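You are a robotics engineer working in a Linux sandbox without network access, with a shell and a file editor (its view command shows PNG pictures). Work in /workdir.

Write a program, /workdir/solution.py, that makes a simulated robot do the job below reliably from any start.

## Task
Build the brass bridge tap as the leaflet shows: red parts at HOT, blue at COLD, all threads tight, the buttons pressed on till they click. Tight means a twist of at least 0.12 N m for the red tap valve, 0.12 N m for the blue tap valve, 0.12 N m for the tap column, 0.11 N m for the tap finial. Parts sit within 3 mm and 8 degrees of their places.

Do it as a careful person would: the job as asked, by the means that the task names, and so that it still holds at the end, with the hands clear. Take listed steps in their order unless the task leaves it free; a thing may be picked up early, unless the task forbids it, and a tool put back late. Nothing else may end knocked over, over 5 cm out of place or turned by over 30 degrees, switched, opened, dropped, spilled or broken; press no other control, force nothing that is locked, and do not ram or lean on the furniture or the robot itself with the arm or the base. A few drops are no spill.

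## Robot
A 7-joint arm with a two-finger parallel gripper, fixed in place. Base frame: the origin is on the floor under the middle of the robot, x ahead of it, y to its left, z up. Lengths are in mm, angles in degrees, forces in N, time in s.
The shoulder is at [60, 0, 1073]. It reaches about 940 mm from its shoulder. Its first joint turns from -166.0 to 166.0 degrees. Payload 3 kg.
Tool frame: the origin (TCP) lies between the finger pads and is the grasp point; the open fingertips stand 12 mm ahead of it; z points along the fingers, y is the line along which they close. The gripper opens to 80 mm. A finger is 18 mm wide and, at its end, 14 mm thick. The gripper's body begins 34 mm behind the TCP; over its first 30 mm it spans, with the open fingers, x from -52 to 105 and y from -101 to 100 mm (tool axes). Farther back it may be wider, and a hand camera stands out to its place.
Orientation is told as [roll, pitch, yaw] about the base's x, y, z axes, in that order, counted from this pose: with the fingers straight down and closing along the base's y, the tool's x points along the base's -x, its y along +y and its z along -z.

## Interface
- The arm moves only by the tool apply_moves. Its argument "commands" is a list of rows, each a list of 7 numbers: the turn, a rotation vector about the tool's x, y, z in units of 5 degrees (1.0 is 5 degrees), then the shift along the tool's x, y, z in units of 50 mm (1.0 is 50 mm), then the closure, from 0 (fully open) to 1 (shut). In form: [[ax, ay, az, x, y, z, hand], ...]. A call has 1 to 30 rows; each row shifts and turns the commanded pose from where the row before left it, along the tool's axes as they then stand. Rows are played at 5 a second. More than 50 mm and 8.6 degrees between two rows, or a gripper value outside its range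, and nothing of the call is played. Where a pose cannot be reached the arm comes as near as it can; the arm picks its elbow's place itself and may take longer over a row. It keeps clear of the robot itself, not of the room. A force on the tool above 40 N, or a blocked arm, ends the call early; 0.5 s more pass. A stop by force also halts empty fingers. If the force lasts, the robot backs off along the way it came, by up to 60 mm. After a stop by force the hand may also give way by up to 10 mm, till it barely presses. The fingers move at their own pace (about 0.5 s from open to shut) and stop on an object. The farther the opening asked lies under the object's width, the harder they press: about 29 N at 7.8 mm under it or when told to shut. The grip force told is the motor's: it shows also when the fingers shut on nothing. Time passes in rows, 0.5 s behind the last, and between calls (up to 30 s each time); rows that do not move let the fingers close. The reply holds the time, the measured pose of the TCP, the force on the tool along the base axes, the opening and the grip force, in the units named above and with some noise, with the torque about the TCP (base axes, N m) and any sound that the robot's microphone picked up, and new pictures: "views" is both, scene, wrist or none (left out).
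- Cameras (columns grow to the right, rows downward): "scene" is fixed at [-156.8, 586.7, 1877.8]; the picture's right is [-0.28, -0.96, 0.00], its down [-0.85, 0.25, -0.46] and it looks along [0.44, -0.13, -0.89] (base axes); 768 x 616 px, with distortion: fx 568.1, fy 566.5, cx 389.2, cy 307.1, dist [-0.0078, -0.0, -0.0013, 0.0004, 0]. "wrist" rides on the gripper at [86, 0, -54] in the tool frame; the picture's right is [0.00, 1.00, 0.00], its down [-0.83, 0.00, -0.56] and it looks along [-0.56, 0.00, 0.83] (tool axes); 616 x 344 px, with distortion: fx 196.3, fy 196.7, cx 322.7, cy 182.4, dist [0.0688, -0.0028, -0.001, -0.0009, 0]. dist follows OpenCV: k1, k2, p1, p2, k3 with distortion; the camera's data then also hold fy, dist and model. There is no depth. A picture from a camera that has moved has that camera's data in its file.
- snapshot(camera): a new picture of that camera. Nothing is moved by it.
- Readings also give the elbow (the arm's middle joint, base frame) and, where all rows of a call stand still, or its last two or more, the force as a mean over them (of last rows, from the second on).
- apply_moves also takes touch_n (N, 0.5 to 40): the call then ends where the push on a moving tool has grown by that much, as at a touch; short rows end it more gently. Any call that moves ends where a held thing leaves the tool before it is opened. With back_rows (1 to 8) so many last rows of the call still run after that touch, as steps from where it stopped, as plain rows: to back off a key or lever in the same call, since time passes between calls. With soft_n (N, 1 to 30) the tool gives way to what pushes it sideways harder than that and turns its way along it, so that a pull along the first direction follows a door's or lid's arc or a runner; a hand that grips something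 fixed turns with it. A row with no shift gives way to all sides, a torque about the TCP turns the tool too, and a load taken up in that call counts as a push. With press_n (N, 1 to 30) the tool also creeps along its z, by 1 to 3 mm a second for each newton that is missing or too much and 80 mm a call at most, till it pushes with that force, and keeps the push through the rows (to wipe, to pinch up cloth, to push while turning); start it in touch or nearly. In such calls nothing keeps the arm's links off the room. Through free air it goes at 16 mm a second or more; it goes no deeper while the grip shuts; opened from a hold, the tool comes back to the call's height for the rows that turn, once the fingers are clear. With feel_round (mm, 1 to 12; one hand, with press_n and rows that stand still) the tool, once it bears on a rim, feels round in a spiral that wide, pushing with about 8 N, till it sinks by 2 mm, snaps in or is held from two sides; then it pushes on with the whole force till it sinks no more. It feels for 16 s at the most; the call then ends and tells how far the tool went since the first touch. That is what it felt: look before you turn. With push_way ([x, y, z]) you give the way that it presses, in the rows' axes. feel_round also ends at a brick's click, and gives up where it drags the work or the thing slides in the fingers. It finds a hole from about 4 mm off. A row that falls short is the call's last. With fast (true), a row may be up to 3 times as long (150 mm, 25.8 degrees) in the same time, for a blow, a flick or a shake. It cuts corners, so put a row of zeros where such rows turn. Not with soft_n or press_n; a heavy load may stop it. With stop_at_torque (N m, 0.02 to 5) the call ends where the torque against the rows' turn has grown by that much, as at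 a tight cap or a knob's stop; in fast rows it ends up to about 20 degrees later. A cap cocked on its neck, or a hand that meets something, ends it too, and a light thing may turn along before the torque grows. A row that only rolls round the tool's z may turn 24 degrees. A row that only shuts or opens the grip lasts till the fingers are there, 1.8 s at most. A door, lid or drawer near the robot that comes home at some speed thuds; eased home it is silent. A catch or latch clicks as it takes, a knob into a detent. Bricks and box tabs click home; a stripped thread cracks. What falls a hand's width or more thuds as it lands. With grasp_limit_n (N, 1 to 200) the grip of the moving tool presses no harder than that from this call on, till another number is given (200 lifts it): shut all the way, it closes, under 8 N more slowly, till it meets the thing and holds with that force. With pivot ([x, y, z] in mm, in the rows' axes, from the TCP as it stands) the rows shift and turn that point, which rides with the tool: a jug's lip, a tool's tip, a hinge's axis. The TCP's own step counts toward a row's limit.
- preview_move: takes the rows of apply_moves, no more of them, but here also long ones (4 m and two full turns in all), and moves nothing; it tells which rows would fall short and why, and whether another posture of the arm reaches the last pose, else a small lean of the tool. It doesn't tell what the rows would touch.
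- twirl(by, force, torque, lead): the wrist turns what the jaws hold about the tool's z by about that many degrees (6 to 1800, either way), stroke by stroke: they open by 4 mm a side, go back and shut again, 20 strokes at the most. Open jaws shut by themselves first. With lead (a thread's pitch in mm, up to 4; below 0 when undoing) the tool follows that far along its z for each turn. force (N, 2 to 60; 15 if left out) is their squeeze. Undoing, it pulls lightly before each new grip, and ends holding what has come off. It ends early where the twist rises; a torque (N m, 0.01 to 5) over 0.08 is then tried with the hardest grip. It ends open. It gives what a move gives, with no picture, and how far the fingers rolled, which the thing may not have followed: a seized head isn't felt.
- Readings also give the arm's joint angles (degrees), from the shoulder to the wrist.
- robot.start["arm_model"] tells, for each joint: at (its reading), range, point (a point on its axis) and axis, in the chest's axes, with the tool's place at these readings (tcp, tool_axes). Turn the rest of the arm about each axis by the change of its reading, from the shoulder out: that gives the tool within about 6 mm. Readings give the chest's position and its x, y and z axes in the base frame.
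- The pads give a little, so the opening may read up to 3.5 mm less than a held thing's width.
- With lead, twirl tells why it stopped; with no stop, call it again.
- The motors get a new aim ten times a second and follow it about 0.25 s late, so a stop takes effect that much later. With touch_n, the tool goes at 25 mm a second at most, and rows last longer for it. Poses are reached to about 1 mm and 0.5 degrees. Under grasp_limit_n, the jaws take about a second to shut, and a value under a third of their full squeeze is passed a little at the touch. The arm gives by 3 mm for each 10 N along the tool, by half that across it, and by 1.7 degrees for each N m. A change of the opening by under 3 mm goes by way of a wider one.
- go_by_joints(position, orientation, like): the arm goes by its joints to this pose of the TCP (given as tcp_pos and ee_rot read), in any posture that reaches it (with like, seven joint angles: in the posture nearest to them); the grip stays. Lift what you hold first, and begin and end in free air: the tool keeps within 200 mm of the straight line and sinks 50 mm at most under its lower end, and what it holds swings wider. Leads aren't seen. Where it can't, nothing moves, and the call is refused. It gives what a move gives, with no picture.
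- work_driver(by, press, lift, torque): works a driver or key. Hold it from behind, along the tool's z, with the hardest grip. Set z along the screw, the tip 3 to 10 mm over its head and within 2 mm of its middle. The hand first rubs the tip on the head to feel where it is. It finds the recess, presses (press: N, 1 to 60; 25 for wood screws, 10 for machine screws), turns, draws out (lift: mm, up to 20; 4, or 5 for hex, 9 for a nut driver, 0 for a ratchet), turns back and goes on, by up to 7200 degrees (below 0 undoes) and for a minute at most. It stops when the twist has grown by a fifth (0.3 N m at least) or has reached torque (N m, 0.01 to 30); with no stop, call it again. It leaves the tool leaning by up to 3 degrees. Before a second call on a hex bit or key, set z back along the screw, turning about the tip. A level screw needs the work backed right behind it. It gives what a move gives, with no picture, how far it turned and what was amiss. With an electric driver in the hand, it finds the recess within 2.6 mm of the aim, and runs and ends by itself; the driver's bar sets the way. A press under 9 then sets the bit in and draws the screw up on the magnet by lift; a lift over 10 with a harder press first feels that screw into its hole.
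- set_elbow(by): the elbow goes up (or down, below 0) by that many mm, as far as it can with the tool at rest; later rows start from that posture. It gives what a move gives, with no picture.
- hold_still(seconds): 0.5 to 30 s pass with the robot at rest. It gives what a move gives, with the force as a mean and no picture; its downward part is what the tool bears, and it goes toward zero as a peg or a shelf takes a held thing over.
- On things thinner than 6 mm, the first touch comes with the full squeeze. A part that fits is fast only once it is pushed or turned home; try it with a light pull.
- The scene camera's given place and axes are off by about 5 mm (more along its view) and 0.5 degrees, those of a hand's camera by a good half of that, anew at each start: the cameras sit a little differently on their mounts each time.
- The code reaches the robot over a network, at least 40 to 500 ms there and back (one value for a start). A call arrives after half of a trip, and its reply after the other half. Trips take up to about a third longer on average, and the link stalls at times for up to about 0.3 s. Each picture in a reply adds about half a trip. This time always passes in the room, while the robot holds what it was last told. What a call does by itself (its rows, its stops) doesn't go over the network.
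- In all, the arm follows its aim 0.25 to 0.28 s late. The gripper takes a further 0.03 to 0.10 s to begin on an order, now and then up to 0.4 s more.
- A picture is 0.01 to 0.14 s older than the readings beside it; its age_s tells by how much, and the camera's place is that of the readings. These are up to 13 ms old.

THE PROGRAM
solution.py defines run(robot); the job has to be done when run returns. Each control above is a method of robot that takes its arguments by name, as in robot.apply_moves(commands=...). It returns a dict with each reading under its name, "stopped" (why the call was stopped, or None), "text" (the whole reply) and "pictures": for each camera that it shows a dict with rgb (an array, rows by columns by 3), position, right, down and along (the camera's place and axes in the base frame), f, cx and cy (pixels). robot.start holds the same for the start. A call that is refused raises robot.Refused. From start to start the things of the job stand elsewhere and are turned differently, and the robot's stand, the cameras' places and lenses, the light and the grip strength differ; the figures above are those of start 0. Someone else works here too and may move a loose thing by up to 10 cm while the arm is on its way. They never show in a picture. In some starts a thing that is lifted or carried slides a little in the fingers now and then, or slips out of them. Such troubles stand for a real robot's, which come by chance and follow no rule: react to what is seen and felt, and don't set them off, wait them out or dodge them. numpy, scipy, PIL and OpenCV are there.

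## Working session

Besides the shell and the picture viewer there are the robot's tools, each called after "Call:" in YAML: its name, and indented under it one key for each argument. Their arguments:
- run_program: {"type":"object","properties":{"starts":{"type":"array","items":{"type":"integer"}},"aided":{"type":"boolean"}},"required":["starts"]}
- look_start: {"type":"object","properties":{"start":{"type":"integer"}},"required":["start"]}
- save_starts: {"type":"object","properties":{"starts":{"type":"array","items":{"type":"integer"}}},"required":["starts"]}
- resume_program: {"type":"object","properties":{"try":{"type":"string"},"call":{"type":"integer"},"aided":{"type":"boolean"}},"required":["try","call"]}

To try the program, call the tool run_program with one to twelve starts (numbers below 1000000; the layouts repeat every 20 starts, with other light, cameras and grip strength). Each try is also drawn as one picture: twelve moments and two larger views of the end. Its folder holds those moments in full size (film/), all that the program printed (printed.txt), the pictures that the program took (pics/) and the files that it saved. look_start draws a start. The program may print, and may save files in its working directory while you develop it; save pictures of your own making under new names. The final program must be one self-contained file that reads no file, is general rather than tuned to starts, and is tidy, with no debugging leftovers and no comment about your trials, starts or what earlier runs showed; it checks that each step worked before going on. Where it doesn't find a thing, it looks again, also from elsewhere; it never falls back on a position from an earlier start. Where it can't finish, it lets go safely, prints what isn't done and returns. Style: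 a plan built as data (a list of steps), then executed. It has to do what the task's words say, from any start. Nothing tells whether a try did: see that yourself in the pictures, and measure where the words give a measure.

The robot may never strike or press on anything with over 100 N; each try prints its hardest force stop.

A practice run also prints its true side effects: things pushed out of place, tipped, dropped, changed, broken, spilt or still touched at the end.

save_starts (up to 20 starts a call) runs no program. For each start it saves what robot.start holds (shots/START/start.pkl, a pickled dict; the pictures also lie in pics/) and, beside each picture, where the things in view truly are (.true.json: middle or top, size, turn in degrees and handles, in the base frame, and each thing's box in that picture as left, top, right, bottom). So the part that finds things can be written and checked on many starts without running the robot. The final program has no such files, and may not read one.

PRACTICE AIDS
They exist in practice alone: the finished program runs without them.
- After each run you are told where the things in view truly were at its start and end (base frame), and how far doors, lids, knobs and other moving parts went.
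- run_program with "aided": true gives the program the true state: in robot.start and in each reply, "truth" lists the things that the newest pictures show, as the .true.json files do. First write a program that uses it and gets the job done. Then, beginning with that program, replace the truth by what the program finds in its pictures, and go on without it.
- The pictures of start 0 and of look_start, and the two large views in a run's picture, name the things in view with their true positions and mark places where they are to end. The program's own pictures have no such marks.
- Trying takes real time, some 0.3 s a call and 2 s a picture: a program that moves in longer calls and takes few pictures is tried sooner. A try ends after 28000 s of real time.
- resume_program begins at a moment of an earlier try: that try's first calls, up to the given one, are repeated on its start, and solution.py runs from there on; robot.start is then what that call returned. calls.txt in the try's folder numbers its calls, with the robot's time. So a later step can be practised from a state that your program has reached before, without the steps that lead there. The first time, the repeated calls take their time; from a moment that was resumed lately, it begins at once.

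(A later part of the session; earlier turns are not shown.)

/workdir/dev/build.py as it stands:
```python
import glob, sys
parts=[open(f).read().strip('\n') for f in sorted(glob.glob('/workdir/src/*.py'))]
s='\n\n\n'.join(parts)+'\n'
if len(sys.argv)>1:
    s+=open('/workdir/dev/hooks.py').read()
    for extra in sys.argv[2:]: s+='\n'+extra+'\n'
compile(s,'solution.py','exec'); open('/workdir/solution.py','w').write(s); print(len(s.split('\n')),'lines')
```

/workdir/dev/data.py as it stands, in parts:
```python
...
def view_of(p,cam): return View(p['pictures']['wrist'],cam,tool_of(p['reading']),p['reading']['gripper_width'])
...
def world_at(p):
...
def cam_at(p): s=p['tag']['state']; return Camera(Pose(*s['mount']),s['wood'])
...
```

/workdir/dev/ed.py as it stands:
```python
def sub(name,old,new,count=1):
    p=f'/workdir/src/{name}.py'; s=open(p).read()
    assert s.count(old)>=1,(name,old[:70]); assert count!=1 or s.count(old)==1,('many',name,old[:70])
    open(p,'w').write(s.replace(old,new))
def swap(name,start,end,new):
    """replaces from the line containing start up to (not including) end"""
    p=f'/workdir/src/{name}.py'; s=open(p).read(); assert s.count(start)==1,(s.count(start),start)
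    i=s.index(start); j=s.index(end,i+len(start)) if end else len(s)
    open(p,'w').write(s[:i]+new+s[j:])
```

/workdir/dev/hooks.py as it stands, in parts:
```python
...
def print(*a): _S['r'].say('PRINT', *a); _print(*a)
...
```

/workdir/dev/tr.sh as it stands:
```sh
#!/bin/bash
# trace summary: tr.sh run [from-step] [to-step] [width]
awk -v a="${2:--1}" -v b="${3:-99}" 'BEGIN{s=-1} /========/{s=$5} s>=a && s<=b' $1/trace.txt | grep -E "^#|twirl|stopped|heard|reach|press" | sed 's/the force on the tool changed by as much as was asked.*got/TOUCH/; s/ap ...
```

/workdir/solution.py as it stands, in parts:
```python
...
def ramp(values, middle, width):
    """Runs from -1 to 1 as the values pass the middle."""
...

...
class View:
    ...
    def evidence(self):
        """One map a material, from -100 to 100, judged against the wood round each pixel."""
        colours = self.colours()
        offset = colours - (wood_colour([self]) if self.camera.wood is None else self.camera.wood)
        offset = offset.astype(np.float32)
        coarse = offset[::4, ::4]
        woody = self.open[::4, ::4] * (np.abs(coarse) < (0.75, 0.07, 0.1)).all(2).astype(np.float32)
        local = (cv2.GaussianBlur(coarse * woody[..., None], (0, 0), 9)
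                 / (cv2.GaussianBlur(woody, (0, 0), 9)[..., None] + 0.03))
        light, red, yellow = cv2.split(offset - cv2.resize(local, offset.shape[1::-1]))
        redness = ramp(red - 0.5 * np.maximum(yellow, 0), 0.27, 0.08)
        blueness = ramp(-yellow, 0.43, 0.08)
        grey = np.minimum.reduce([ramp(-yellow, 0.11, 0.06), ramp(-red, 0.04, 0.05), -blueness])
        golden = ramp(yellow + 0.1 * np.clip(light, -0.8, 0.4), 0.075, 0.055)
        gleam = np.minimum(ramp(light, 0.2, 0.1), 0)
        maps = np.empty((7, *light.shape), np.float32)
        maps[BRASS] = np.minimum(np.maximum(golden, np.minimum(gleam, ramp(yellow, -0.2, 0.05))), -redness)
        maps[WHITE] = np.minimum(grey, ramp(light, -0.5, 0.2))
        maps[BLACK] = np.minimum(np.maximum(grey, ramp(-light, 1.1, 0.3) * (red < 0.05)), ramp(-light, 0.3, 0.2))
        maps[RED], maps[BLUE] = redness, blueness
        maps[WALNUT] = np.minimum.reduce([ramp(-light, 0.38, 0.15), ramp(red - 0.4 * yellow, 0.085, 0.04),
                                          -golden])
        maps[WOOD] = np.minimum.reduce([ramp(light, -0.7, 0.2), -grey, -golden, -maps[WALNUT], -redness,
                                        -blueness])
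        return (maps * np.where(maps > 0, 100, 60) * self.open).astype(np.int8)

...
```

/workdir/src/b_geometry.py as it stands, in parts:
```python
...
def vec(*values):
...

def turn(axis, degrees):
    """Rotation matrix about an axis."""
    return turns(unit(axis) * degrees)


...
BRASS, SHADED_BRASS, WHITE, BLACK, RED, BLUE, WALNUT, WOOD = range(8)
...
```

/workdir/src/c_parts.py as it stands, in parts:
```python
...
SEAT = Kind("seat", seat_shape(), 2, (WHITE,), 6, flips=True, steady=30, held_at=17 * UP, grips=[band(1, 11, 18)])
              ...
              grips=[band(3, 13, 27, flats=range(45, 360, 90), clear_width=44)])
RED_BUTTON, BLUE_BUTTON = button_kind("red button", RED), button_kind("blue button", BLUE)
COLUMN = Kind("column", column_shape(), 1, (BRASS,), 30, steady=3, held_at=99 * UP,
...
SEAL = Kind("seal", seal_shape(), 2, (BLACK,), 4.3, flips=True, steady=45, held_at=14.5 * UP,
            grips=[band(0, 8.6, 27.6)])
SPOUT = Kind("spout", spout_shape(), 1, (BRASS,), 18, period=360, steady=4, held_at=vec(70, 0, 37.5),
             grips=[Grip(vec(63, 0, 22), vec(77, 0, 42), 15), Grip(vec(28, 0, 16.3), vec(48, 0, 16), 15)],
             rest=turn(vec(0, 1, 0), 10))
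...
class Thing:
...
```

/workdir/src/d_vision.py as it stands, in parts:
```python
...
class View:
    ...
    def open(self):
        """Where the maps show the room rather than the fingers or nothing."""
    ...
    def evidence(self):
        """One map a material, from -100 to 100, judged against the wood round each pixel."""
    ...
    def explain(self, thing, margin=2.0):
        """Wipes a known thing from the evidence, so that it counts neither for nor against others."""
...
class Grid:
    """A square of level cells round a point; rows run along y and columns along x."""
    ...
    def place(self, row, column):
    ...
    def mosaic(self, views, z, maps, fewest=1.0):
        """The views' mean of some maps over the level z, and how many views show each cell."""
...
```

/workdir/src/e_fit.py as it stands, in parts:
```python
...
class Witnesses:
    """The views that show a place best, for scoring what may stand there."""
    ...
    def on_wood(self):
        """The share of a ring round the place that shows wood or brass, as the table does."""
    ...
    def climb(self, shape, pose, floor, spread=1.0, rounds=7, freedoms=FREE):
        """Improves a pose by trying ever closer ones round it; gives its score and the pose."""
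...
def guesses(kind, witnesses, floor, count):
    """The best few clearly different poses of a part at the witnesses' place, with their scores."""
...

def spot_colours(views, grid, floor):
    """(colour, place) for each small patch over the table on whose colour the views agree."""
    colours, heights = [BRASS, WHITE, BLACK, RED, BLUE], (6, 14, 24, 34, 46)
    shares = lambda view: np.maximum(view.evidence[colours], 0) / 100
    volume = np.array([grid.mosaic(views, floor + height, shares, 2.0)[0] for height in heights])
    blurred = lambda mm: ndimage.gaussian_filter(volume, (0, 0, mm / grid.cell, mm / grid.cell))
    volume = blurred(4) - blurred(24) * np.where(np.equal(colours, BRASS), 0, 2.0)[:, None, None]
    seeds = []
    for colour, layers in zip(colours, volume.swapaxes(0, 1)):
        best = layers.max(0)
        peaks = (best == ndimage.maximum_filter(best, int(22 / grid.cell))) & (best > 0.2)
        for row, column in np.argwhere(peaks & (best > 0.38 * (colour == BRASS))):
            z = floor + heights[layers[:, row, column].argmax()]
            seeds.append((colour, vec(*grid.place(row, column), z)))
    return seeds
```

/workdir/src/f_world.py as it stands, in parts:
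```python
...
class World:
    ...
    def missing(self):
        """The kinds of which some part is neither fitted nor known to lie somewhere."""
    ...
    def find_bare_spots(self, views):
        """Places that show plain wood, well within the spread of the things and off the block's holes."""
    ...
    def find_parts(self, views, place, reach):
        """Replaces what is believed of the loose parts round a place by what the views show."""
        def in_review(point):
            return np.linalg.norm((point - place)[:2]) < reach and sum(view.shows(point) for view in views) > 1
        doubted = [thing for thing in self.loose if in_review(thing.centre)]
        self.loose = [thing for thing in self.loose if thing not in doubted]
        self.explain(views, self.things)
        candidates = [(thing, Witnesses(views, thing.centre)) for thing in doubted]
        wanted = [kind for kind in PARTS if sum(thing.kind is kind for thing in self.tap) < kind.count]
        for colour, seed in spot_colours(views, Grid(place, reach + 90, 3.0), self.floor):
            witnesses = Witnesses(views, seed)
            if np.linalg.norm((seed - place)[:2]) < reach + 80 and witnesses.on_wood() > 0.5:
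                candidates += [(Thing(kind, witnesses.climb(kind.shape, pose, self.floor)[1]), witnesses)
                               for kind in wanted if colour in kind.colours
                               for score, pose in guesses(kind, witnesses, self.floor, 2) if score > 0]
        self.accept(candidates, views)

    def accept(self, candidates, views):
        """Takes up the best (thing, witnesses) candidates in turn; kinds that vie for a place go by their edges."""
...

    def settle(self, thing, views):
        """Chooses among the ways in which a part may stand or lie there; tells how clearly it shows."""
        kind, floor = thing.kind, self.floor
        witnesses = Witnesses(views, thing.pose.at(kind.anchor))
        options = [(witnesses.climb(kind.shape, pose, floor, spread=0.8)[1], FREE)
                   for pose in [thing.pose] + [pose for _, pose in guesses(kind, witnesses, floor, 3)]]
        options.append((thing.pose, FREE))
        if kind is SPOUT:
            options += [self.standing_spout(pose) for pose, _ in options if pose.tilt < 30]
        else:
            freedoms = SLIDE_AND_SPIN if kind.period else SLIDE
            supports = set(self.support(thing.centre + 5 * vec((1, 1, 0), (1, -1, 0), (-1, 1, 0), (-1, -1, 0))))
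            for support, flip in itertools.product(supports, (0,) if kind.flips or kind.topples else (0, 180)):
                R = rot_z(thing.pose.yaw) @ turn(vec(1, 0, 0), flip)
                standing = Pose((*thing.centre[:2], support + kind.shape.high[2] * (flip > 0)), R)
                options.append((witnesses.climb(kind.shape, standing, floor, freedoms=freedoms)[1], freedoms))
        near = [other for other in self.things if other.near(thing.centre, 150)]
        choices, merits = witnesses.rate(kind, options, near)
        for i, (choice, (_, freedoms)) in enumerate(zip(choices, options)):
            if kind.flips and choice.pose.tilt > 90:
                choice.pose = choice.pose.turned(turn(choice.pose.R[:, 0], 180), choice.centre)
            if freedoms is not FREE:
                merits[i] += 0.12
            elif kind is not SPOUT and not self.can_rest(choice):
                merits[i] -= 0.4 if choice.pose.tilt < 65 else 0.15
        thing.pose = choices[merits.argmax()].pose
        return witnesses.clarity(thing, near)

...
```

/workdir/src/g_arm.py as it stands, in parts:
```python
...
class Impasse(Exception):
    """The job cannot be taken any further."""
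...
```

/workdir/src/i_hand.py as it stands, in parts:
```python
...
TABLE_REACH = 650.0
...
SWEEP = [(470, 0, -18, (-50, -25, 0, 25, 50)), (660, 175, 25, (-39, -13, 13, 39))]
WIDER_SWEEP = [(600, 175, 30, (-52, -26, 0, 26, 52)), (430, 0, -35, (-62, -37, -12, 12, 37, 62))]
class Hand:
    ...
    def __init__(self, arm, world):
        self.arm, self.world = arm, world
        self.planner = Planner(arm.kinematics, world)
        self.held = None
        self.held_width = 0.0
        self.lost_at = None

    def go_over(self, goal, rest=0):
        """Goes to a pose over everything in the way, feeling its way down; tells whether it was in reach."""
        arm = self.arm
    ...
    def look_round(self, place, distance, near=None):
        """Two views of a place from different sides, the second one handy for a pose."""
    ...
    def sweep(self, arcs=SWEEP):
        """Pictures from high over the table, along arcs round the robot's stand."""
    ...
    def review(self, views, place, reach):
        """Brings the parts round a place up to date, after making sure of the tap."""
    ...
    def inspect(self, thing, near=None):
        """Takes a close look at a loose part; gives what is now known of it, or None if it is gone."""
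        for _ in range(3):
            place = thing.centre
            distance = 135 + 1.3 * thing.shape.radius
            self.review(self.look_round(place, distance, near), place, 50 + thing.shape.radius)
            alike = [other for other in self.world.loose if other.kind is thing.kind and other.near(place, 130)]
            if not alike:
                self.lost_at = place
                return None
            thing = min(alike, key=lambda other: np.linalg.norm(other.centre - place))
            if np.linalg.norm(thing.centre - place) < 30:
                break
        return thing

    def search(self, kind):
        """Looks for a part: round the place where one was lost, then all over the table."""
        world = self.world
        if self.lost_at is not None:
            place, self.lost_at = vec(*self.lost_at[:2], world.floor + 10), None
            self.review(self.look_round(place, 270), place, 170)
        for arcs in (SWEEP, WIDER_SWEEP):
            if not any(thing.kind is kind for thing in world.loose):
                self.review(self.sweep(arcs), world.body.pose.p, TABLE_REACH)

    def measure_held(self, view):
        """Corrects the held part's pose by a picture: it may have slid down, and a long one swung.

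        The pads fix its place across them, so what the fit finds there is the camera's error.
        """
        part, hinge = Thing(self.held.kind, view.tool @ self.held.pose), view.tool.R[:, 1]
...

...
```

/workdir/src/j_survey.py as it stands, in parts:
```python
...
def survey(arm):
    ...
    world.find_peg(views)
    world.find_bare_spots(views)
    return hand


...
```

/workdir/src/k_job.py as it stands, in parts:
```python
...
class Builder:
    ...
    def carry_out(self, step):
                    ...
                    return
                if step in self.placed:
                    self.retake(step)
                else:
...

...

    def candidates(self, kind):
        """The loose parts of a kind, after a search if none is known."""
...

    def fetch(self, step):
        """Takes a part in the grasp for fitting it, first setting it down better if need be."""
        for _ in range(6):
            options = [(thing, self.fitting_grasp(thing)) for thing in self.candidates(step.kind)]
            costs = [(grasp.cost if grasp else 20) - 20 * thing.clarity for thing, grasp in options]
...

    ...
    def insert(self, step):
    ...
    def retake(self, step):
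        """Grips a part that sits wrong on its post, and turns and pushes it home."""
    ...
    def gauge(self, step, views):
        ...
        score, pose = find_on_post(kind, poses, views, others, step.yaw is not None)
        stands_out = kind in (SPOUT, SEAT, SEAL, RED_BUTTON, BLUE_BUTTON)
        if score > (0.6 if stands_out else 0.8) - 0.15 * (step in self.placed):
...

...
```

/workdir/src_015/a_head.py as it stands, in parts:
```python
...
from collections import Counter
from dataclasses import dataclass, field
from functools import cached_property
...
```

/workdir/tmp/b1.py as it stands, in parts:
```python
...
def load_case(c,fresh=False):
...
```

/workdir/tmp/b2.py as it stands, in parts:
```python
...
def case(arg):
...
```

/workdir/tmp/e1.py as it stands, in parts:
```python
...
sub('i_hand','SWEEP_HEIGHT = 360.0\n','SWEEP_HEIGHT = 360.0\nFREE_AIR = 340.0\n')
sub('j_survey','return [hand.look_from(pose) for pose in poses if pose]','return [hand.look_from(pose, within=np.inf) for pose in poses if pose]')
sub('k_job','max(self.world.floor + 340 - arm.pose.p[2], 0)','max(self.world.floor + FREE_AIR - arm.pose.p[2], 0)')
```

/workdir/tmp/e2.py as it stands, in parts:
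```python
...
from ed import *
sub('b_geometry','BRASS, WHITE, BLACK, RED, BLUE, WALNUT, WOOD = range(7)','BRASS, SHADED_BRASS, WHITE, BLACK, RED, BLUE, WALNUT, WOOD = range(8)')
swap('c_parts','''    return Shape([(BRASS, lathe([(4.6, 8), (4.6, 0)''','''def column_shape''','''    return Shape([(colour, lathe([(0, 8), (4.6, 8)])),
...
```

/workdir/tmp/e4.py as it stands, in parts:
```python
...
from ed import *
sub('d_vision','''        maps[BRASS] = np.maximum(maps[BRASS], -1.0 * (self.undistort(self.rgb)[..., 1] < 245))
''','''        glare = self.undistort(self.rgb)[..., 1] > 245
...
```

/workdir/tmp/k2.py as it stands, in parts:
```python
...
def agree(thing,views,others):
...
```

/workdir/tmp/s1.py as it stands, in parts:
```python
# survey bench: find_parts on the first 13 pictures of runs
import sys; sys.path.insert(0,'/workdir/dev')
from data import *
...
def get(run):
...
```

```bash
cd /workdir && cat > tmp/e5.py <<'E'
import sys; sys.path.insert(0,'/workdir/dev')
from ed import *
swap('e_fit','def spot_colours(views, grid, floor):',None,'''def spot_colours(views, place, reach, floor):
    """(strength, colour, witnesses) for each small patch on the table on whose colour the views agree."""
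    colours, heights = [BRASS, WHITE, BLACK, RED, BLUE], (6, 14, 24, 34, 46)
    grid = Grid(place, reach + 10, 3.0)
    volume = np.array([grid.mosaic(views, floor + height, lambda view: np.maximum(view.evidence[colours], 0) / 100,
                                   fewest=2.0)[0] for height in heights])
    fine, coarse = (ndimage.gaussian_filter(volume, (0, 0, mm / grid.cell, mm / grid.cell)) for mm in (4, 24))
    volume = fine - coarse * np.where(np.equal(colours, BRASS), 0, 2.0)[:, None, None]
    seeds = []
    for colour, layers in zip(colours, volume.swapaxes(0, 1)):
        best = layers.max(0)
        peaks = (best == ndimage.maximum_filter(best, int(22 / grid.cell))) & (best > 0.17)
        for row, column in np.argwhere(peaks):
            witnesses = Witnesses(views, vec(*grid.place(row, column), floor + heights[layers[:, row, column].argmax()]))
            if np.linalg.norm((witnesses.place - place)[:2]) < reach and witnesses.on_wood() > 0.5:
                seeds.append((best[row, column], colour, witnesses))
    return seeds
''')
swap('f_world','''        for colour, seed in spot_colours(''','''        self.accept(candidates''','''        for strength, colour, witnesses in spot_colours(views, place, reach + 80, self.floor):
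            if strength > (0.38 if colour == BRASS else 0.2):
                candidates += [(Thing(kind, witnesses.climb(kind.shape, pose, self.floor)[1]), witnesses)
                               for kind in wanted if colour in kind.colours
                               for score, pose in guesses(kind, witnesses, self.floor, 2) if score > 0]
''')
sub('f_world','''    def settle(self, thing, views):''','''    def oddities(self, views, place, reach):
        """Places on the known table where some colour stands out that no known thing accounts for."""
        self.explain(views, self.things)
        table, places = cKDTree(self.bare_spots), []
        for _, _, witnesses in sorted(spot_colours(views, place, reach, self.floor), key=lambda seed: -seed[0]):
            if table.query(witnesses.place)[0] < 100 and not any(within(25, witnesses.place, places)):
                places.append(witnesses.place)
        return places

    def settle(self, thing, views):''')
sub('f_world','merits[i] += 0.12','merits[i] += 0.25 if kind in BUTTONS else 0.12')
sub('b_geometry','''def turn(axis, degrees):''','''def within(distance, point, others):
    """Which of some other points lie this near a point, seen from above."""
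    return [np.linalg.norm((other - point)[:2]) < distance for other in others]


def turn(axis, degrees):''')
sub('c_parts','''RED_BUTTON, BLUE_BUTTON = button_kind''','''BUTTONS = RED_BUTTON, BLUE_BUTTON = button_kind''')
sub('k_job','(SPOUT, SEAT, SEAL, RED_BUTTON, BLUE_BUTTON)','(SPOUT, SEAT, SEAL, *BUTTONS)')
sub('i_hand','''                self.lost_at = place
                return None''','''                return self.look_about(place)''')
swap('i_hand','''    def search(self, kind):''','''    def measure_held''','''    def check_oddities(self, views, place, reach):
        """While some part is missing, looks closely at what stands out in some views, new places first."""
        places = self.world.oddities(views, place, reach) if self.world.missing() else []
        for spot in sorted(places, key=lambda spot: sum(within(25, spot, self.checked)))[:5]:
            self.checked.append(spot)
            if self.world.missing():
                with suppress(Setback):
                    self.review(self.look_round(spot, 155), spot, 50)

    def scour(self, views, place, reach):
        self.review(views, place, reach)
        self.check_oddities(views, place, reach)

    def look_about(self, place):
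        """Looks over the table round a place where a part was lost."""
        place, self.lost_at = vec(*place[:2], self.world.floor + 10), None
        self.scour(self.look_round(place, 270), place, 170)

    def search(self, kind):
        """The loose parts of a kind, after a search all over the table if none is known."""
        for arcs in [SWEEP, WIDER_SWEEP] * 2 + [None]:
            found = [thing for thing in self.world.loose if thing.kind is kind]
            if found:
                return found
            if arcs:
                self.scour(self.sweep(arcs), self.world.body.pose.p, TABLE_REACH)
        raise Impasse(f"no {kind.name} is to be seen")

''')
sub('i_hand','''        self.lost_at = None

    def go_over''','''        self.lost_at = None
        self.checked = []

    def go_over''')
swap('k_job','''    def candidates(self, kind):''','''    def fetch(self''','')
sub('k_job','self.candidates(step.kind)','self.hand.search(step.kind)')
sub('k_job','''                if step in self.placed:
                    self.retake(step)''','''                if self.hand.lost_at is not None:
                    self.hand.look_about(self.hand.lost_at)
                if step in self.placed:
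                    self.retake(step)''')
sub('j_survey','''    world.find_bare_spots(views)
''','''    world.find_bare_spots(views)
    hand.check_oddities(views, world.body.pose.p, TABLE_REACH)
''')
sub('a_head','from dataclasses','from contextlib import suppress\nfrom dataclasses')
E
python tmp/e5.py; sed -i "s/^_hook(Hand, 'search'.*/_hook(Hand, 'sweep', before=lambda s, *a: '')\n_hook(Hand, 'look_about', lambda o, s, p: [k.name for k in s.world.missing()], lambda s, p: _fmt(p))\n_hook(World, 'oddities', lambda o, *a: _fmt(o))/" dev/hooks.py
cat > tmp/s2.py <<'E'
import sys; sys.path.insert(0,'/workdir/tmp')
from s1 import *
from b2 import case, load_case
c=case('015_start45:310'); W,vs=load_case(c,True); W.bare_spots=pickle.load(open('runs/015_start45/bare.pkl','rb')); print(np.round(W.oddities(vs,c['r']['place'],170)))
for run in ['013_start40','013_start49','014_start54','015_start45','015_start47','015_start69']:
    c=get(run); fake=dict(tag=dict(state=c['state'])); W=world_at(fake); cam=cam_at(fake); vs=[view_of(p,cam) for p in c['S']]; W.bare_spots=pickle.load(open(f'runs/{run}/bare.pkl','rb'))
    W.explain(vs,W.things); S=spot_colours(vs,W.body.pose.p,650,W.floor); print(run,len(S),len(W.oddities(vs,W.body.pose.p,650)),[(round(float(s),2),k) for s,k,w in sorted(S,key=lambda s:-s[0])[:8]])
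E
python tmp/s2.py
```

```text
[[324. 212. 910.]
 [363. 200. 910.]
 [378. 305. 938.]
 [345. 239. 938.]
 [378. 230. 938.]
 [372. 263. 918.]]
013_start40 1 1 [(0.2, 0)]
013_start49 8 6 [(0.33, 0), (0.26, 0), (0.26, 0), (0.24, 0), (0.22, 2), (0.22, 0), (0.22, 0), (0.2, 0)]
014_start54 3 2 [(0.21, 0), (0.19, 0), (0.18, 3)]
015_start45 12 7 [(0.5, 0), (0.46, 0), (0.45, 0), (0.28, 0), (0.21, 0), (0.21, 0), (0.2, 0), (0.2, 2)]
015_start47 3 2 [(0.45, 2), (0.26, 0), (0.24, 2)]
015_start69 4 3 [(0.25, 2), (0.21, 0), (0.18, 0), (0.17, 0)]
```

```bash
cd /workdir && python - <<'E'
import sys; sys.path.insert(0,'/workdir/dev')
from ed import *
sub('d_vision','''        maps[RED], maps[BLUE] = redness, blueness
''','''        too_dark = np.minimum(ramp(-light, 0.7, 0.15), 0)
        maps[RED], maps[BLUE] = np.maximum(redness, too_dark), np.maximum(blueness, too_dark)
''')
E
export OMP_NUM_THREADS=1 OPENBLAS_NUM_THREADS=1; python tmp/b1.py 015_start45 013_start54 015_start33; python dev/build.py dev; python -m pyflakes solution.py 2>&1 | head
```

```text
013_start54:397 GHOST seal tilt=84 cl=0.29 d=166
015_start45:310 MISS blue button tilt=180 got []
62 parts Counter({'GHOST': 1, 'MISS': 1}) 95s
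2535 lines
python3.13: No module named pyflakes
```

Call:
run_program:
  starts: [70,55,46,52,41,44,65,51]
  aided: true

```text
start 70: the program ran to its end; ended at 818 s after 329 calls; force stops 0; side effects: bt valve red on the floor; picture: runs/016_start70/film.png
truly, at the start (base frame, mm): bridge tap body middle [250.0, 585.0, 949.0], turned -53.0 degrees; valve seat middle [-45.0, 672.0, 910.0], turned 145.0 degrees; valve cover middle [163.0, 473.0, 917.0], turned -76.0 degrees; cross handle middle [378.0, 403.0, 924.0], turned 120.0 degrees; valve seat middle [128.0, 869.0, 910.0], turned 178.0 degrees; valve cover middle [417.0, 336.0, 929.0], turned -170.0 degrees; cross handle middle [535.0, 338.0, 924.0], turned 125.0 degrees; spout seal middle [390.0, 631.0, 908.0], turned 150.0 degrees; swan spout middle [537.0, 446.0, 948.0], turned 44.0 degrees; spout seal middle [347.0, 279.0, 908.0], turned 163.0 degrees; red tap valve middle [19.0, 600.0, 933.0], turned 98.0 degrees; red tap button middle [164.0, 846.0, 912.0], turned -138.0 degrees; blue tap valve middle [270.0, 748.0, 933.0], turned 50.0 degrees; blue tap button middle [75.0, 737.0, 930.0], turned -44.0 degrees; tap column middle [-50.0, 792.0, 968.0], turned 59.0 degrees; tap finial middle [97.0, 598.0, 914.0], turned 45.0 degrees
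truly, at the end (base frame, mm): bridge tap body middle [250.0, 585.0, 949.0], turned -53.0 degrees; valve seat middle [302.0, 517.0, 978.0], turned 174.0 degrees; valve cover middle [163.0, 473.0, 917.0], turned -76.0 degrees; cross handle middle [378.0, 403.0, 924.0], turned 120.0 degrees; valve seat middle [199.0, 652.0, 978.0], turned 100.0 degrees; valve cover middle [417.0, 336.0, 929.0], turned -170.0 degrees; cross handle middle [535.0, 338.0, 924.0], turned 125.0 degrees; spout seal middle [390.0, 631.0, 908.0], turned 150.0 degrees; swan spout middle [518.0, 430.0, 941.0], turned 51.0 degrees; spout seal middle [347.0, 279.0, 908.0], turned 163.0 degrees; red tap button middle [164.0, 846.0, 912.0], turned -138.0 degrees; blue tap valve middle [270.0, 748.0, 933.0], turned 50.0 degrees; blue tap button middle [75.0, 737.0, 930.0], turned -44.0 degrees; tap column middle [-50.0, 792.0, 968.0], turned 59.0 degrees; tap finial middle [-4.0, 680.0, 939.0], turned 113.0 degrees; parts board middle [498.0, 386.0, 924.0], turned -45.0 degrees
red valve at HOT: the red valve slipped out of the fingers
Giving up: no red valve is to be seen
Not done: red valve at HOT, blue valve at COLD, cover at HOT, cover at COLD, handle at HOT, handle at COLD, red button at HOT, blue button at COLD, column at the middle post, seal at the middle post, spout at the middle post, seal at the middle post, finial at the middle post

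start 55: the program ran to its end; ended at 2376 s after 507 calls; force stops 0; side effects: none; picture: runs/016_start55/film.png
truly, at the start (base frame, mm): bridge tap body middle [375.0, 474.0, 949.0], turned -45.0 degrees; valve seat middle [163.0, 559.0, 928.0], turned -42.0 degrees; valve cover middle [542.0, 401.0, 923.0], turned -62.0 degrees; cross handle middle [523.0, 493.0, 912.0], turned -106.0 degrees; valve seat middle [76.0, 700.0, 910.0], turned -136.0 degrees; valve cover middle [350.0, 364.0, 917.0], turned 88.0 degrees; cross handle middle [480.0, 200.0, 924.0], turned -69.0 degrees; spout seal middle [533.0, 120.0, 920.0], turned -2.0 degrees; swan spout middle [695.0, 319.0, 929.0], turned 56.0 degrees; spout seal middle [714.0, 123.0, 908.0], turned 40.0 degrees; red tap valve middle [297.0, 653.0, 933.0], turned 122.0 degrees; red tap button middle [109.0, 708.0, 912.0], turned -35.0 degrees; blue tap valve middle [389.0, 623.0, 933.0], turned 102.0 degrees; blue tap button middle [140.0, 608.0, 930.0], turned 70.0 degrees; tap column middle [230.0, 826.0, 968.0], turned 48.0 degrees; tap finial middle [261.0, 438.0, 921.0], turned 30.0 degrees
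truly, at the end (base frame, mm): bridge tap body middle [375.0, 474.0, 949.0], turned -45.0 degrees; valve cover middle [434.0, 413.0, 1007.0], turned -12.0 degrees; cross handle middle [434.0, 414.0, 1029.0], turned -44.0 degrees; valve cover middle [314.0, 533.0, 1007.0], turned 76.0 degrees; cross handle middle [314.0, 534.0, 1029.0], turned -44.0 degrees; spout seal middle [375.0, 474.0, 1100.0], turned -11.0 degrees; swan spout middle [326.0, 425.0, 1093.0], turned -45.0 degrees; spout seal middle [375.0, 474.0, 1054.0], turned 59.0 degrees; red tap button middle [314.0, 534.0, 1045.0], turned 152.0 degrees; blue tap button middle [435.0, 414.0, 1045.0], turned -27.0 degrees; tap column middle [375.0, 474.0, 1050.0], turned 99.0 degrees; tap finial middle [375.0, 474.0, 1122.0], turned 124.0 degrees; leaflet middle [578.0, 662.0, 1037.0], turned -45.0 degrees; parts block middle [147.0, 595.0, 913.0], turned -40.0 degrees
cover at COLD: the arm cannot bring it to its post like this
cover at COLD: it cannot be gripped on its post
cover at COLD: it cannot be gripped on its post
finial at the middle post: it does not get tight
finial at the middle post: it does not get tight
The tap is built.

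start 46: the program ran to its end; ended at 1317 s after 469 calls; force stops 0; side effects: none; picture: runs/016_start46/film.png
truly, at the start (base frame, mm): bridge tap body middle [414.0, 584.0, 949.0], turned -64.0 degrees; valve seat middle [283.0, 643.0, 910.0], turned 135.0 degrees; valve cover middle [317.0, 384.0, 917.0], turned 96.0 degrees; cross handle middle [363.0, 279.0, 912.0], turned 94.0 degrees; valve seat middle [86.0, 581.0, 910.0], turned -160.0 degrees; valve cover middle [657.0, 394.0, 917.0], turned 30.0 degrees; cross handle middle [542.0, 153.0, 924.0], turned -3.0 degrees; spout seal middle [701.0, 159.0, 908.0], turned -108.0 degrees; swan spout middle [579.0, 350.0, 948.0], turned 47.0 degrees; spout seal middle [513.0, 258.0, 920.0], turned -144.0 degrees; red tap valve middle [340.0, 468.0, 933.0], turned 167.0 degrees; red tap button middle [129.0, 849.0, 912.0], turned -178.0 degrees; blue tap valve middle [268.0, 763.0, 933.0], turned -71.0 degrees; blue tap button middle [100.0, 793.0, 912.0], turned 148.0 degrees; tap column middle [116.0, 539.0, 968.0], turned -167.0 degrees; tap finial middle [270.0, 474.0, 921.0], turned -77.0 degrees
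truly, at the end (base frame, mm): bridge tap body middle [414.0, 584.0, 949.0], turned -64.0 degrees; valve cover middle [377.0, 661.0, 1007.0], turned 152.0 degrees; cross handle middle [451.0, 507.0, 1029.0], turned 118.0 degrees; valve cover middle [451.0, 508.0, 1007.0], turned 85.0 degrees; cross handle middle [377.0, 660.0, 1029.0], turned 26.0 degrees; spout seal middle [414.0, 584.0, 1054.0], turned 24.0 degrees; swan spout middle [350.0, 558.0, 1093.0], turned -68.0 degrees; spout seal middle [414.0, 584.0, 1100.0], turned -156.0 degrees; red tap button middle [377.0, 660.0, 1045.0], turned 104.0 degrees; blue tap button middle [451.0, 507.0, 1045.0], turned 49.0 degrees; tap column middle [414.0, 584.0, 1050.0], turned -136.0 degrees; tap finial middle [414.0, 584.0, 1122.0], turned 164.0 degrees; parts block middle [163.0, 686.0, 913.0], turned -45.0 degrees; leaflet middle [516.0, 780.0, 1037.0], turned -45.0 degrees
blue valve at COLD: the blue valve slipped out of the fingers
column at the middle post: the column slipped out of the fingers
The tap is built.

start 52: the program ran to its end; ended at 1523 s after 514 calls; force stops 0; side effects: none; picture: runs/016_start52/film.png
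truly, at the start (base frame, mm): bridge tap body middle [299.0, 537.0, 949.0], turned -42.0 degrees; valve seat middle [83.0, 509.0, 910.0], turned -159.0 degrees; valve cover middle [374.0, 272.0, 929.0], turned -166.0 degrees; cross handle middle [469.0, 221.0, 924.0], turned -48.0 degrees; valve seat middle [11.0, 614.0, 910.0], turned 37.0 degrees; valve cover middle [228.0, 424.0, 917.0], turned 59.0 degrees; cross handle middle [587.0, 204.0, 912.0], turned 22.0 degrees; spout seal middle [284.0, 381.0, 908.0], turned 100.0 degrees; swan spout middle [495.0, 359.0, 948.0], turned 47.0 degrees; spout seal middle [470.0, 538.0, 908.0], turned -25.0 degrees; red tap valve middle [144.0, 549.0, 933.0], turned 16.0 degrees; red tap button middle [66.0, 795.0, 912.0], turned -39.0 degrees; blue tap valve middle [395.0, 620.0, 933.0], turned 163.0 degrees; blue tap button middle [40.0, 762.0, 912.0], turned 104.0 degrees; tap column middle [-56.0, 801.0, 968.0], turned -47.0 degrees; tap finial middle [235.0, 729.0, 914.0], turned 94.0 degrees
truly, at the end (base frame, mm): bridge tap body middle [299.0, 536.0, 949.0], turned -42.0 degrees; valve cover middle [236.0, 593.0, 1007.0], turned -160.0 degrees; cross handle middle [236.0, 593.0, 1029.0], turned -42.0 degrees; valve cover middle [361.0, 480.0, 1007.0], turned 7.0 degrees; cross handle middle [362.0, 479.0, 1029.0], turned 48.0 degrees; spout seal middle [299.0, 537.0, 1101.0], turned 58.0 degrees; swan spout middle [252.0, 486.0, 1093.0], turned -43.0 degrees; spout seal middle [299.0, 536.0, 1054.0], turned -56.0 degrees; red tap button middle [236.0, 593.0, 1045.0], turned -34.0 degrees; blue tap button middle [362.0, 479.0, 1045.0], turned 115.0 degrees; tap column middle [299.0, 536.0, 1050.0], turned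 -142.0 degrees; tap finial middle [299.0, 536.0, 1122.0], turned 7.0 degrees; parts block middle [92.0, 686.0, 913.0], turned -45.0 degrees; leaflet middle [469.0, 751.0, 1037.0], turned -43.0 degrees
cover at COLD: the fingers closed to 0 mm on the cover
The tap is built.

start 41: the program ran to its end; ended at 2797 s after 1204 calls; force stops 0; side effects: none; picture: runs/016_start41/film.png
truly, at the start (base frame, mm): bridge tap body middle [233.0, 545.0, 949.0], turned -45.0 degrees; valve seat middle [50.0, 479.0, 910.0], turned -176.0 degrees; valve cover middle [188.0, 441.0, 917.0], turned 126.0 degrees; cross handle middle [390.0, 170.0, 919.0], turned 95.0 degrees; valve seat middle [116.0, 518.0, 910.0], turned 2.0 degrees; valve cover middle [406.0, 504.0, 917.0], turned 180.0 degrees; cross handle middle [547.0, 227.0, 912.0], turned -5.0 degrees; spout seal middle [211.0, 349.0, 908.0], turned -131.0 degrees; swan spout middle [316.0, 327.0, 944.0], turned 42.0 degrees; spout seal middle [351.0, 377.0, 920.0], turned -93.0 degrees; red tap valve middle [72.0, 542.0, 933.0], turned 65.0 degrees; red tap button middle [3.0, 689.0, 930.0], turned 44.0 degrees; blue tap valve middle [106.0, 768.0, 933.0], turned 160.0 degrees; blue tap button middle [-92.0, 764.0, 912.0], turned -60.0 degrees; tap column middle [17.0, 845.0, 968.0], turned -66.0 degrees; tap finial middle [97.0, 449.0, 921.0], turned -86.0 degrees
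truly, at the end (base frame, mm): bridge tap body middle [233.0, 544.0, 949.0], turned -45.0 degrees; valve cover middle [174.0, 604.0, 1007.0], turned 101.0 degrees; cross handle middle [293.0, 484.0, 1029.0], turned 135.0 degrees; valve cover middle [294.0, 483.0, 1007.0], turned 168.0 degrees; cross handle middle [173.0, 604.0, 1029.0], turned 135.0 degrees; spout seal middle [5.0, 631.0, 926.0], turned -142.0 degrees; swan spout middle [426.0, 285.0, 929.0], turned 178.0 degrees; spout seal middle [233.0, 544.0, 1054.0], turned -39.0 degrees; red tap button middle [173.0, 604.0, 1045.0], turned -2.0 degrees; blue tap button middle [293.0, 484.0, 1045.0], turned -19.0 degrees; tap column middle [233.0, 544.0, 1050.0], turned -20.0 degrees; tap finial middle [499.0, 449.0, 921.0], turned 180.0 degrees; parts board middle [410.0, 304.0, 924.0], turned -45.0 degrees
seal at the middle post: the fingers closed to 0 mm on the seal
spout at the middle post: the spout cannot be got hold of
spout at the middle post: the spout cannot be got hold of
spout at the middle post: the spout cannot be got hold of
spout at the middle post: the spout cannot be got hold of
spout at the middle post: the spout cannot be got hold of
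spout at the middle post: the spout cannot be got hold of
spout at the middle post: the spout cannot be got hold of
spout at the middle post: the spout cannot be got hold of
spout at the middle post: the spout cannot be got hold of
spout at the middle post: the spout cannot be got hold of
Giving up: the spout at the middle post does not come right
Not done: spout at the middle post, seal at the middle post, finial at the middle post

start 44: the program ran to its end; ended at 1468 s after 483 calls; force stops 0; side effects: none; picture: runs/016_start44/film.png
truly, at the start (base frame, mm): bridge tap body middle [358.0, 534.0, 949.0], turned -53.0 degrees; valve seat middle [217.0, 532.0, 910.0], turned -140.0 degrees; valve cover middle [655.0, 421.0, 917.0], turned -95.0 degrees; cross handle middle [260.0, 451.0, 912.0], turned 47.0 degrees; valve seat middle [339.0, 754.0, 910.0], turned 40.0 degrees; valve cover middle [499.0, 320.0, 929.0], turned -125.0 degrees; cross handle middle [492.0, 221.0, 924.0], turned -2.0 degrees; spout seal middle [693.0, 272.0, 917.0], turned 84.0 degrees; swan spout middle [573.0, 355.0, 948.0], turned 51.0 degrees; spout seal middle [329.0, 358.0, 908.0], turned -90.0 degrees; red tap valve middle [297.0, 789.0, 933.0], turned 81.0 degrees; red tap button middle [131.0, 735.0, 930.0], turned -41.0 degrees; blue tap valve middle [486.0, 613.0, 933.0], turned -44.0 degrees; blue tap button middle [111.0, 654.0, 930.0], turned -175.0 degrees; tap column middle [20.0, 724.0, 968.0], turned -106.0 degrees; tap finial middle [209.0, 486.0, 921.0], turned -41.0 degrees
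truly, at the end (base frame, mm): bridge tap body middle [359.0, 534.0, 949.0], turned -53.0 degrees; valve cover middle [410.0, 467.0, 1007.0], turned -117.0 degrees; cross handle middle [410.0, 466.0, 1029.0], turned 37.0 degrees; valve cover middle [308.0, 602.0, 1007.0], turned -36.0 degrees; cross handle middle [308.0, 602.0, 1029.0], turned 37.0 degrees; spout seal middle [359.0, 534.0, 1100.0], turned -173.0 degrees; swan spout middle [304.0, 492.0, 1093.0], turned -53.0 degrees; spout seal middle [359.0, 534.0, 1054.0], turned -128.0 degrees; red tap button middle [308.0, 602.0, 1045.0], turned -29.0 degrees; blue tap button middle [410.0, 466.0, 1045.0], turned -148.0 degrees; tap column middle [359.0, 534.0, 1050.0], turned -10.0 degrees; tap finial middle [359.0, 534.0, 1122.0], turned 59.0 degrees; leaflet middle [546.0, 752.0, 1037.0], turned -45.0 degrees; parts block middle [162.0, 686.0, 913.0], turned -45.0 degrees
red button at HOT: the fingers closed to 0 mm on the red button
The tap is built.

start 65: the program ran to its end; ended at 1446 s after 474 calls; force stops 0; side effects: none; picture: runs/016_start65/film.png
truly, at the start (base frame, mm): bridge tap body middle [584.0, 184.0, 949.0], turned -39.0 degrees; valve seat middle [239.0, 322.0, 910.0], turned -53.0 degrees; valve cover middle [511.0, -33.0, 917.0], turned -134.0 degrees; cross handle middle [708.0, -18.0, 924.0], turned -126.0 degrees; valve seat middle [412.0, 346.0, 928.0], turned 70.0 degrees; valve cover middle [793.0, -263.0, 917.0], turned 34.0 degrees; cross handle middle [705.0, -228.0, 916.0], turned 56.0 degrees; spout seal middle [392.0, 82.0, 908.0], turned 156.0 degrees; swan spout middle [823.0, 34.0, 929.0], turned 27.0 degrees; spout seal middle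 [786.0, -171.0, 920.0], turned -124.0 degrees; red tap valve middle [442.0, 121.0, 933.0], turned 125.0 degrees; red tap button middle [450.0, 289.0, 914.0], turned -134.0 degrees; blue tap valve middle [395.0, 496.0, 933.0], turned -169.0 degrees; blue tap button middle [316.0, 298.0, 930.0], turned 78.0 degrees; tap column middle [354.0, 180.0, 968.0], turned -5.0 degrees; tap finial middle [200.0, 351.0, 921.0], turned -114.0 degrees
truly, at the end (base frame, mm): bridge tap body middle [584.0, 184.0, 949.0], turned -39.0 degrees; valve cover middle [517.0, 237.0, 1007.0], turned -57.0 degrees; cross handle middle [517.0, 238.0, 1029.0], turned -129.0 degrees; valve cover middle [650.0, 130.0, 1007.0], turned 58.0 degrees; cross handle middle [650.0, 131.0, 1029.0], turned 51.0 degrees; spout seal middle [584.0, 184.0, 1100.0], turned 122.0 degrees; swan spout middle [540.0, 131.0, 1093.0], turned -39.0 degrees; spout seal middle [584.0, 184.0, 1054.0], turned -150.0 degrees; red tap button middle [517.0, 238.0, 1045.0], turned -19.0 degrees; blue tap button middle [650.0, 131.0, 1045.0], turned 106.0 degrees; tap column middle [584.0, 184.0, 1050.0], turned 122.0 degrees; tap finial middle [583.0, 184.0, 1122.0], turned -44.0 degrees; leaflet middle [658.0, 382.0, 1037.0], turned -43.0 degrees; parts board middle [728.0, -85.0, 924.0], turned -45.0 degrees
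cover at COLD: the fingers closed to 0 mm on the cover
The tap is built.

start 51: the program ran to its end; ended at 1250 s after 435 calls; force stops 0; side effects: none; picture: runs/016_start51/film.png
truly, at the start (base frame, mm): bridge tap body middle [647.0, -358.0, 949.0], turned -131.0 degrees; valve seat middle [842.0, -183.0, 928.0], turned 167.0 degrees; valve cover middle [377.0, -357.0, 917.0], turned 79.0 degrees; cross handle middle [280.0, -509.0, 919.0], turned 3.0 degrees; valve seat middle [762.0, -370.0, 910.0], turned -139.0 degrees; valve cover middle [512.0, -322.0, 917.0], turned -24.0 degrees; cross handle middle [300.0, -627.0, 912.0], turned -28.0 degrees; spout seal middle [603.0, -562.0, 908.0], turned -141.0 degrees; swan spout middle [514.0, -572.0, 935.0], turned -141.0 degrees; spout seal middle [448.0, -463.0, 920.0], turned 105.0 degrees; red tap valve middle [648.0, -194.0, 933.0], turned 125.0 degrees; red tap button middle [714.0, -130.0, 930.0], turned 49.0 degrees; blue tap valve middle [942.0, -10.0, 933.0], turned -150.0 degrees; blue tap button middle [735.0, -22.0, 912.0], turned 74.0 degrees; tap column middle [550.0, -268.0, 968.0], turned 43.0 degrees; tap finial middle [896.0, -192.0, 921.0], turned -105.0 degrees
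truly, at the end (base frame, mm): bridge tap body middle [646.0, -357.0, 949.0], turned -131.0 degrees; valve cover middle [701.0, -293.0, 1007.0], turned 47.0 degrees; cross handle middle [702.0, -293.0, 1029.0], turned 49.0 degrees; valve cover middle [591.0, -421.0, 1007.0], turned -65.0 degrees; cross handle middle [591.0, -421.0, 1029.0], turned -40.0 degrees; spout seal middle [646.0, -357.0, 1054.0], turned -90.0 degrees; swan spout middle [594.0, -313.0, 1093.0], turned -130.0 degrees; spout seal middle [646.0, -357.0, 1100.0], turned 77.0 degrees; red tap button middle [702.0, -293.0, 1045.0], turned 13.0 degrees; blue tap button middle [591.0, -421.0, 1045.0], turned 112.0 degrees; tap column middle [646.0, -357.0, 1050.0], turned 109.0 degrees; tap finial middle [646.0, -357.0, 1122.0], turned -81.0 degrees; leaflet middle [842.0, -520.0, 1037.0], turned -137.0 degrees; parts block middle [792.0, -127.0, 913.0], turned -135.0 degrees
The tap is built.
```

```bash
cd /workdir; bash dev/tr.sh runs/016_start70 -1 2 200 | grep -v "track_tap True" | awk '/slipped/{c++} c<1{print} c==1&&n++<6{print}' | tail -60; grep -c unwind runs/016*/trace.txt | tr '\n' ' '
```

```text
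# < measure_held held p=[-74.3,0.,25.9] tilt=[-0.,-9.6,0.] cpu=1.1
49 n=9 touch=2.5 t=150.4 p=[517.1,430.6,950.0] F=[-0.4,0.6,-2.5] T=[0.0,-0.04,0.01] w=15.3 g=26.2 stopped in row 7: TOUCH
# < put_down spout c=[516.3,431.3,946.4] tilt=10 m=0.50 err=[-1.7,1.3,5.4] truetilt=10 cpu=2.1
# < inspect finial c=[98.1,597.6,914.1] tilt=104 m=0.41 err=[1.1,-0.4,0.1] truetilt=104 cpu=2.6
# > shift finial
# > pick finial cost=61.8 open=39.4 lean=19
# < pick held p=[-3.3,-1.7,10.4] tilt=[-0.,-116.,-0.] w=24.9
# > put_down 
# < measure_held held p=[-3.2,-1.7,10.3] tilt=[0.,-116.,-0.]
65 n=9 touch=2.5 t=187.6 p=[1.4,677.0,942.8] F=[-0.2,-0.1,-0.2] T=[0.01,0.02,0.03] w=24.9 g=25.9 stopped in row 9: TOUCH
# < put_down finial c=[21.3,685.9,940.] tilt=68 m=0.50 err=[-11.7,-3.1,7.] truetilt=105 cpu=1.5
# > look_about [271.4,748.6,914.3]
# < look_about [] cpu=5.4
# < inspect None cpu=10.6
# < inspect finial c=[33.7,688.4,932.5] tilt=106 m=0.54 err=[0.7,-0.6,-0.5] truetilt=105 cpu=4.2
# > shift finial
# > pick finial cost=17.6 open=39.4 lean=30
# < pick held p=[-10.2,-0.2,9.9] tilt=[0.,-76.,0.] w=24.8
# > put_down 
# < measure_held held p=[-10.6,-0.2,9.1] tilt=[0.,-76.,0.]
90 n=9 touch=2.5 t=247.5 p=[-0.9,681.3,943.1] F=[0.0,0.5,1.1] T=[0.02,0.01,-0.01] w=24.8 g=26.4 stopped in row 9: TOUCH
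# < put_down finial c=[6.5,684.2,944.6] tilt=28 m=0.50 err=[10.5,4.2,5.6] truetilt=0 cpu=1.5
# < inspect seat c=[128.5,869.,910.2] tilt=0 m=0.53 err=[0.5,-0.,0.2] truetilt=0 cpu=2.0
# > shift seat
# > pick seat cost=2.7 open=32 lean=28
# < pick held p=[-7.6,-0.,15.] tilt=[0.,-28.,0.] w=17.1
# > put_down 
# < measure_held held p=[-7.3,-0.,14.5] tilt=[0.,-28.,0.]
106 n=9 touch=2.5 t=281.3 p=[514.8,279.9,933.3] F=[0.5,0.6,0.2] T=[0.03,-0.03,-0.01] w=16.7 g=26.3 stopped in row 9: TOUCH
# < put_down seat c=[514.5,279.8,923.1] tilt=4 m=0.50 err=[0.5,-0.2,1.1] truetilt=0 cpu=1.4
# < inspect seat c=[515.3,279.5,922.4] tilt=1 m=0.58 err=[1.3,-0.5,0.4] truetilt=0 cpu=2.5
# > pick seat cost=3.2 open=32 lean=1
# < pick held p=[-0.2,0.,17.1] tilt=[0.,0.,0.] w=16.5
# < measure_held held p=[-0.2,0.,18.2] tilt=[0.,0.,0.]
# < lower True foot=85.7
# < gauge seat at HOT dz=-0.0 yaw=0.0 tilt=0 views=1
# > carry_out ======== 1 seat at COLD t=316.1 cpu=144
# < inspect seat c=[-44.3,671.5,910.2] tilt=0 m=0.51 err=[0.7,-0.5,0.2] truetilt=0 cpu=2.8
# > shift seat
# > pick seat cost=11.2 open=27 lean=28
# < pick held p=[-2.6,0.,18.3] tilt=[0.,-28.,0.] w=16.5
# > put_down 
# < measure_held held p=[-1.4,0.,16.] tilt=[-0.,-28.,0.]
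141 n=9 touch=2.5 t=345.7 p=[302.7,398.3,923.6] F=[-1.5,0.0,1.1] T=[0.01,0.03,-0.02] w=16.5 g=26.1 stopped in row 9: TOUCH
# < put_down seat c=[306.6,401.5,914.] tilt=8 m=0.50 err=[1.6,0.5,4.] truetilt=0 cpu=1.4
# < inspect seat c=[306.4,400.5,910.2] tilt=0 m=0.55 err=[1.4,-0.5,0.2] truetilt=0 cpu=2.4
# > pick seat cost=3.2 open=32 lean=0
# < pick held p=[0.7,0.,17.5] tilt=[0.,0.,0.] w=16.5
# < measure_held held p=[0.7,0.,18.] tilt=[0.,0.,0.]
# < lower True foot=84.5
# < gauge seat at COLD dz=-0.0 yaw=0.0 tilt=0 views=1
# > carry_out ======== 2 red valve at HOT t=376.6 cpu=155
# < inspect red valve c=[20.,600.,933.1] tilt=0 m=0.49 err=[1.,0.,0.1] truetilt=0 cpu=2.6
# > pick red valve cost=3.8 open=40 lean=0
# PRINT red valve at HOT: the red valve slipped out of the fingers
# > look_about [20.4,599.5,976.3]
171 n=5 t=397.5 p=[60.2,619.4,1085.1] F=[0.0,-0.8,-0.8] T=[0.04,0.0,-0.03] w=80.0 g=0.1 heard: thud
# < oddities [[59.4,533.5,950.2],
# < look_about ['red valve'] cpu=8.2
# > sweep 
runs/016_start41/trace.txt:8 runs/016_start44/trace.txt:4 runs/016_start46/trace.txt:14 runs/016_start51/trace.txt:0 runs/016_start52/trace.txt:4 runs/016_start55/trace.txt:4 runs/016_start65/trace.txt:4 runs/016_start70/trace.txt:12 
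```

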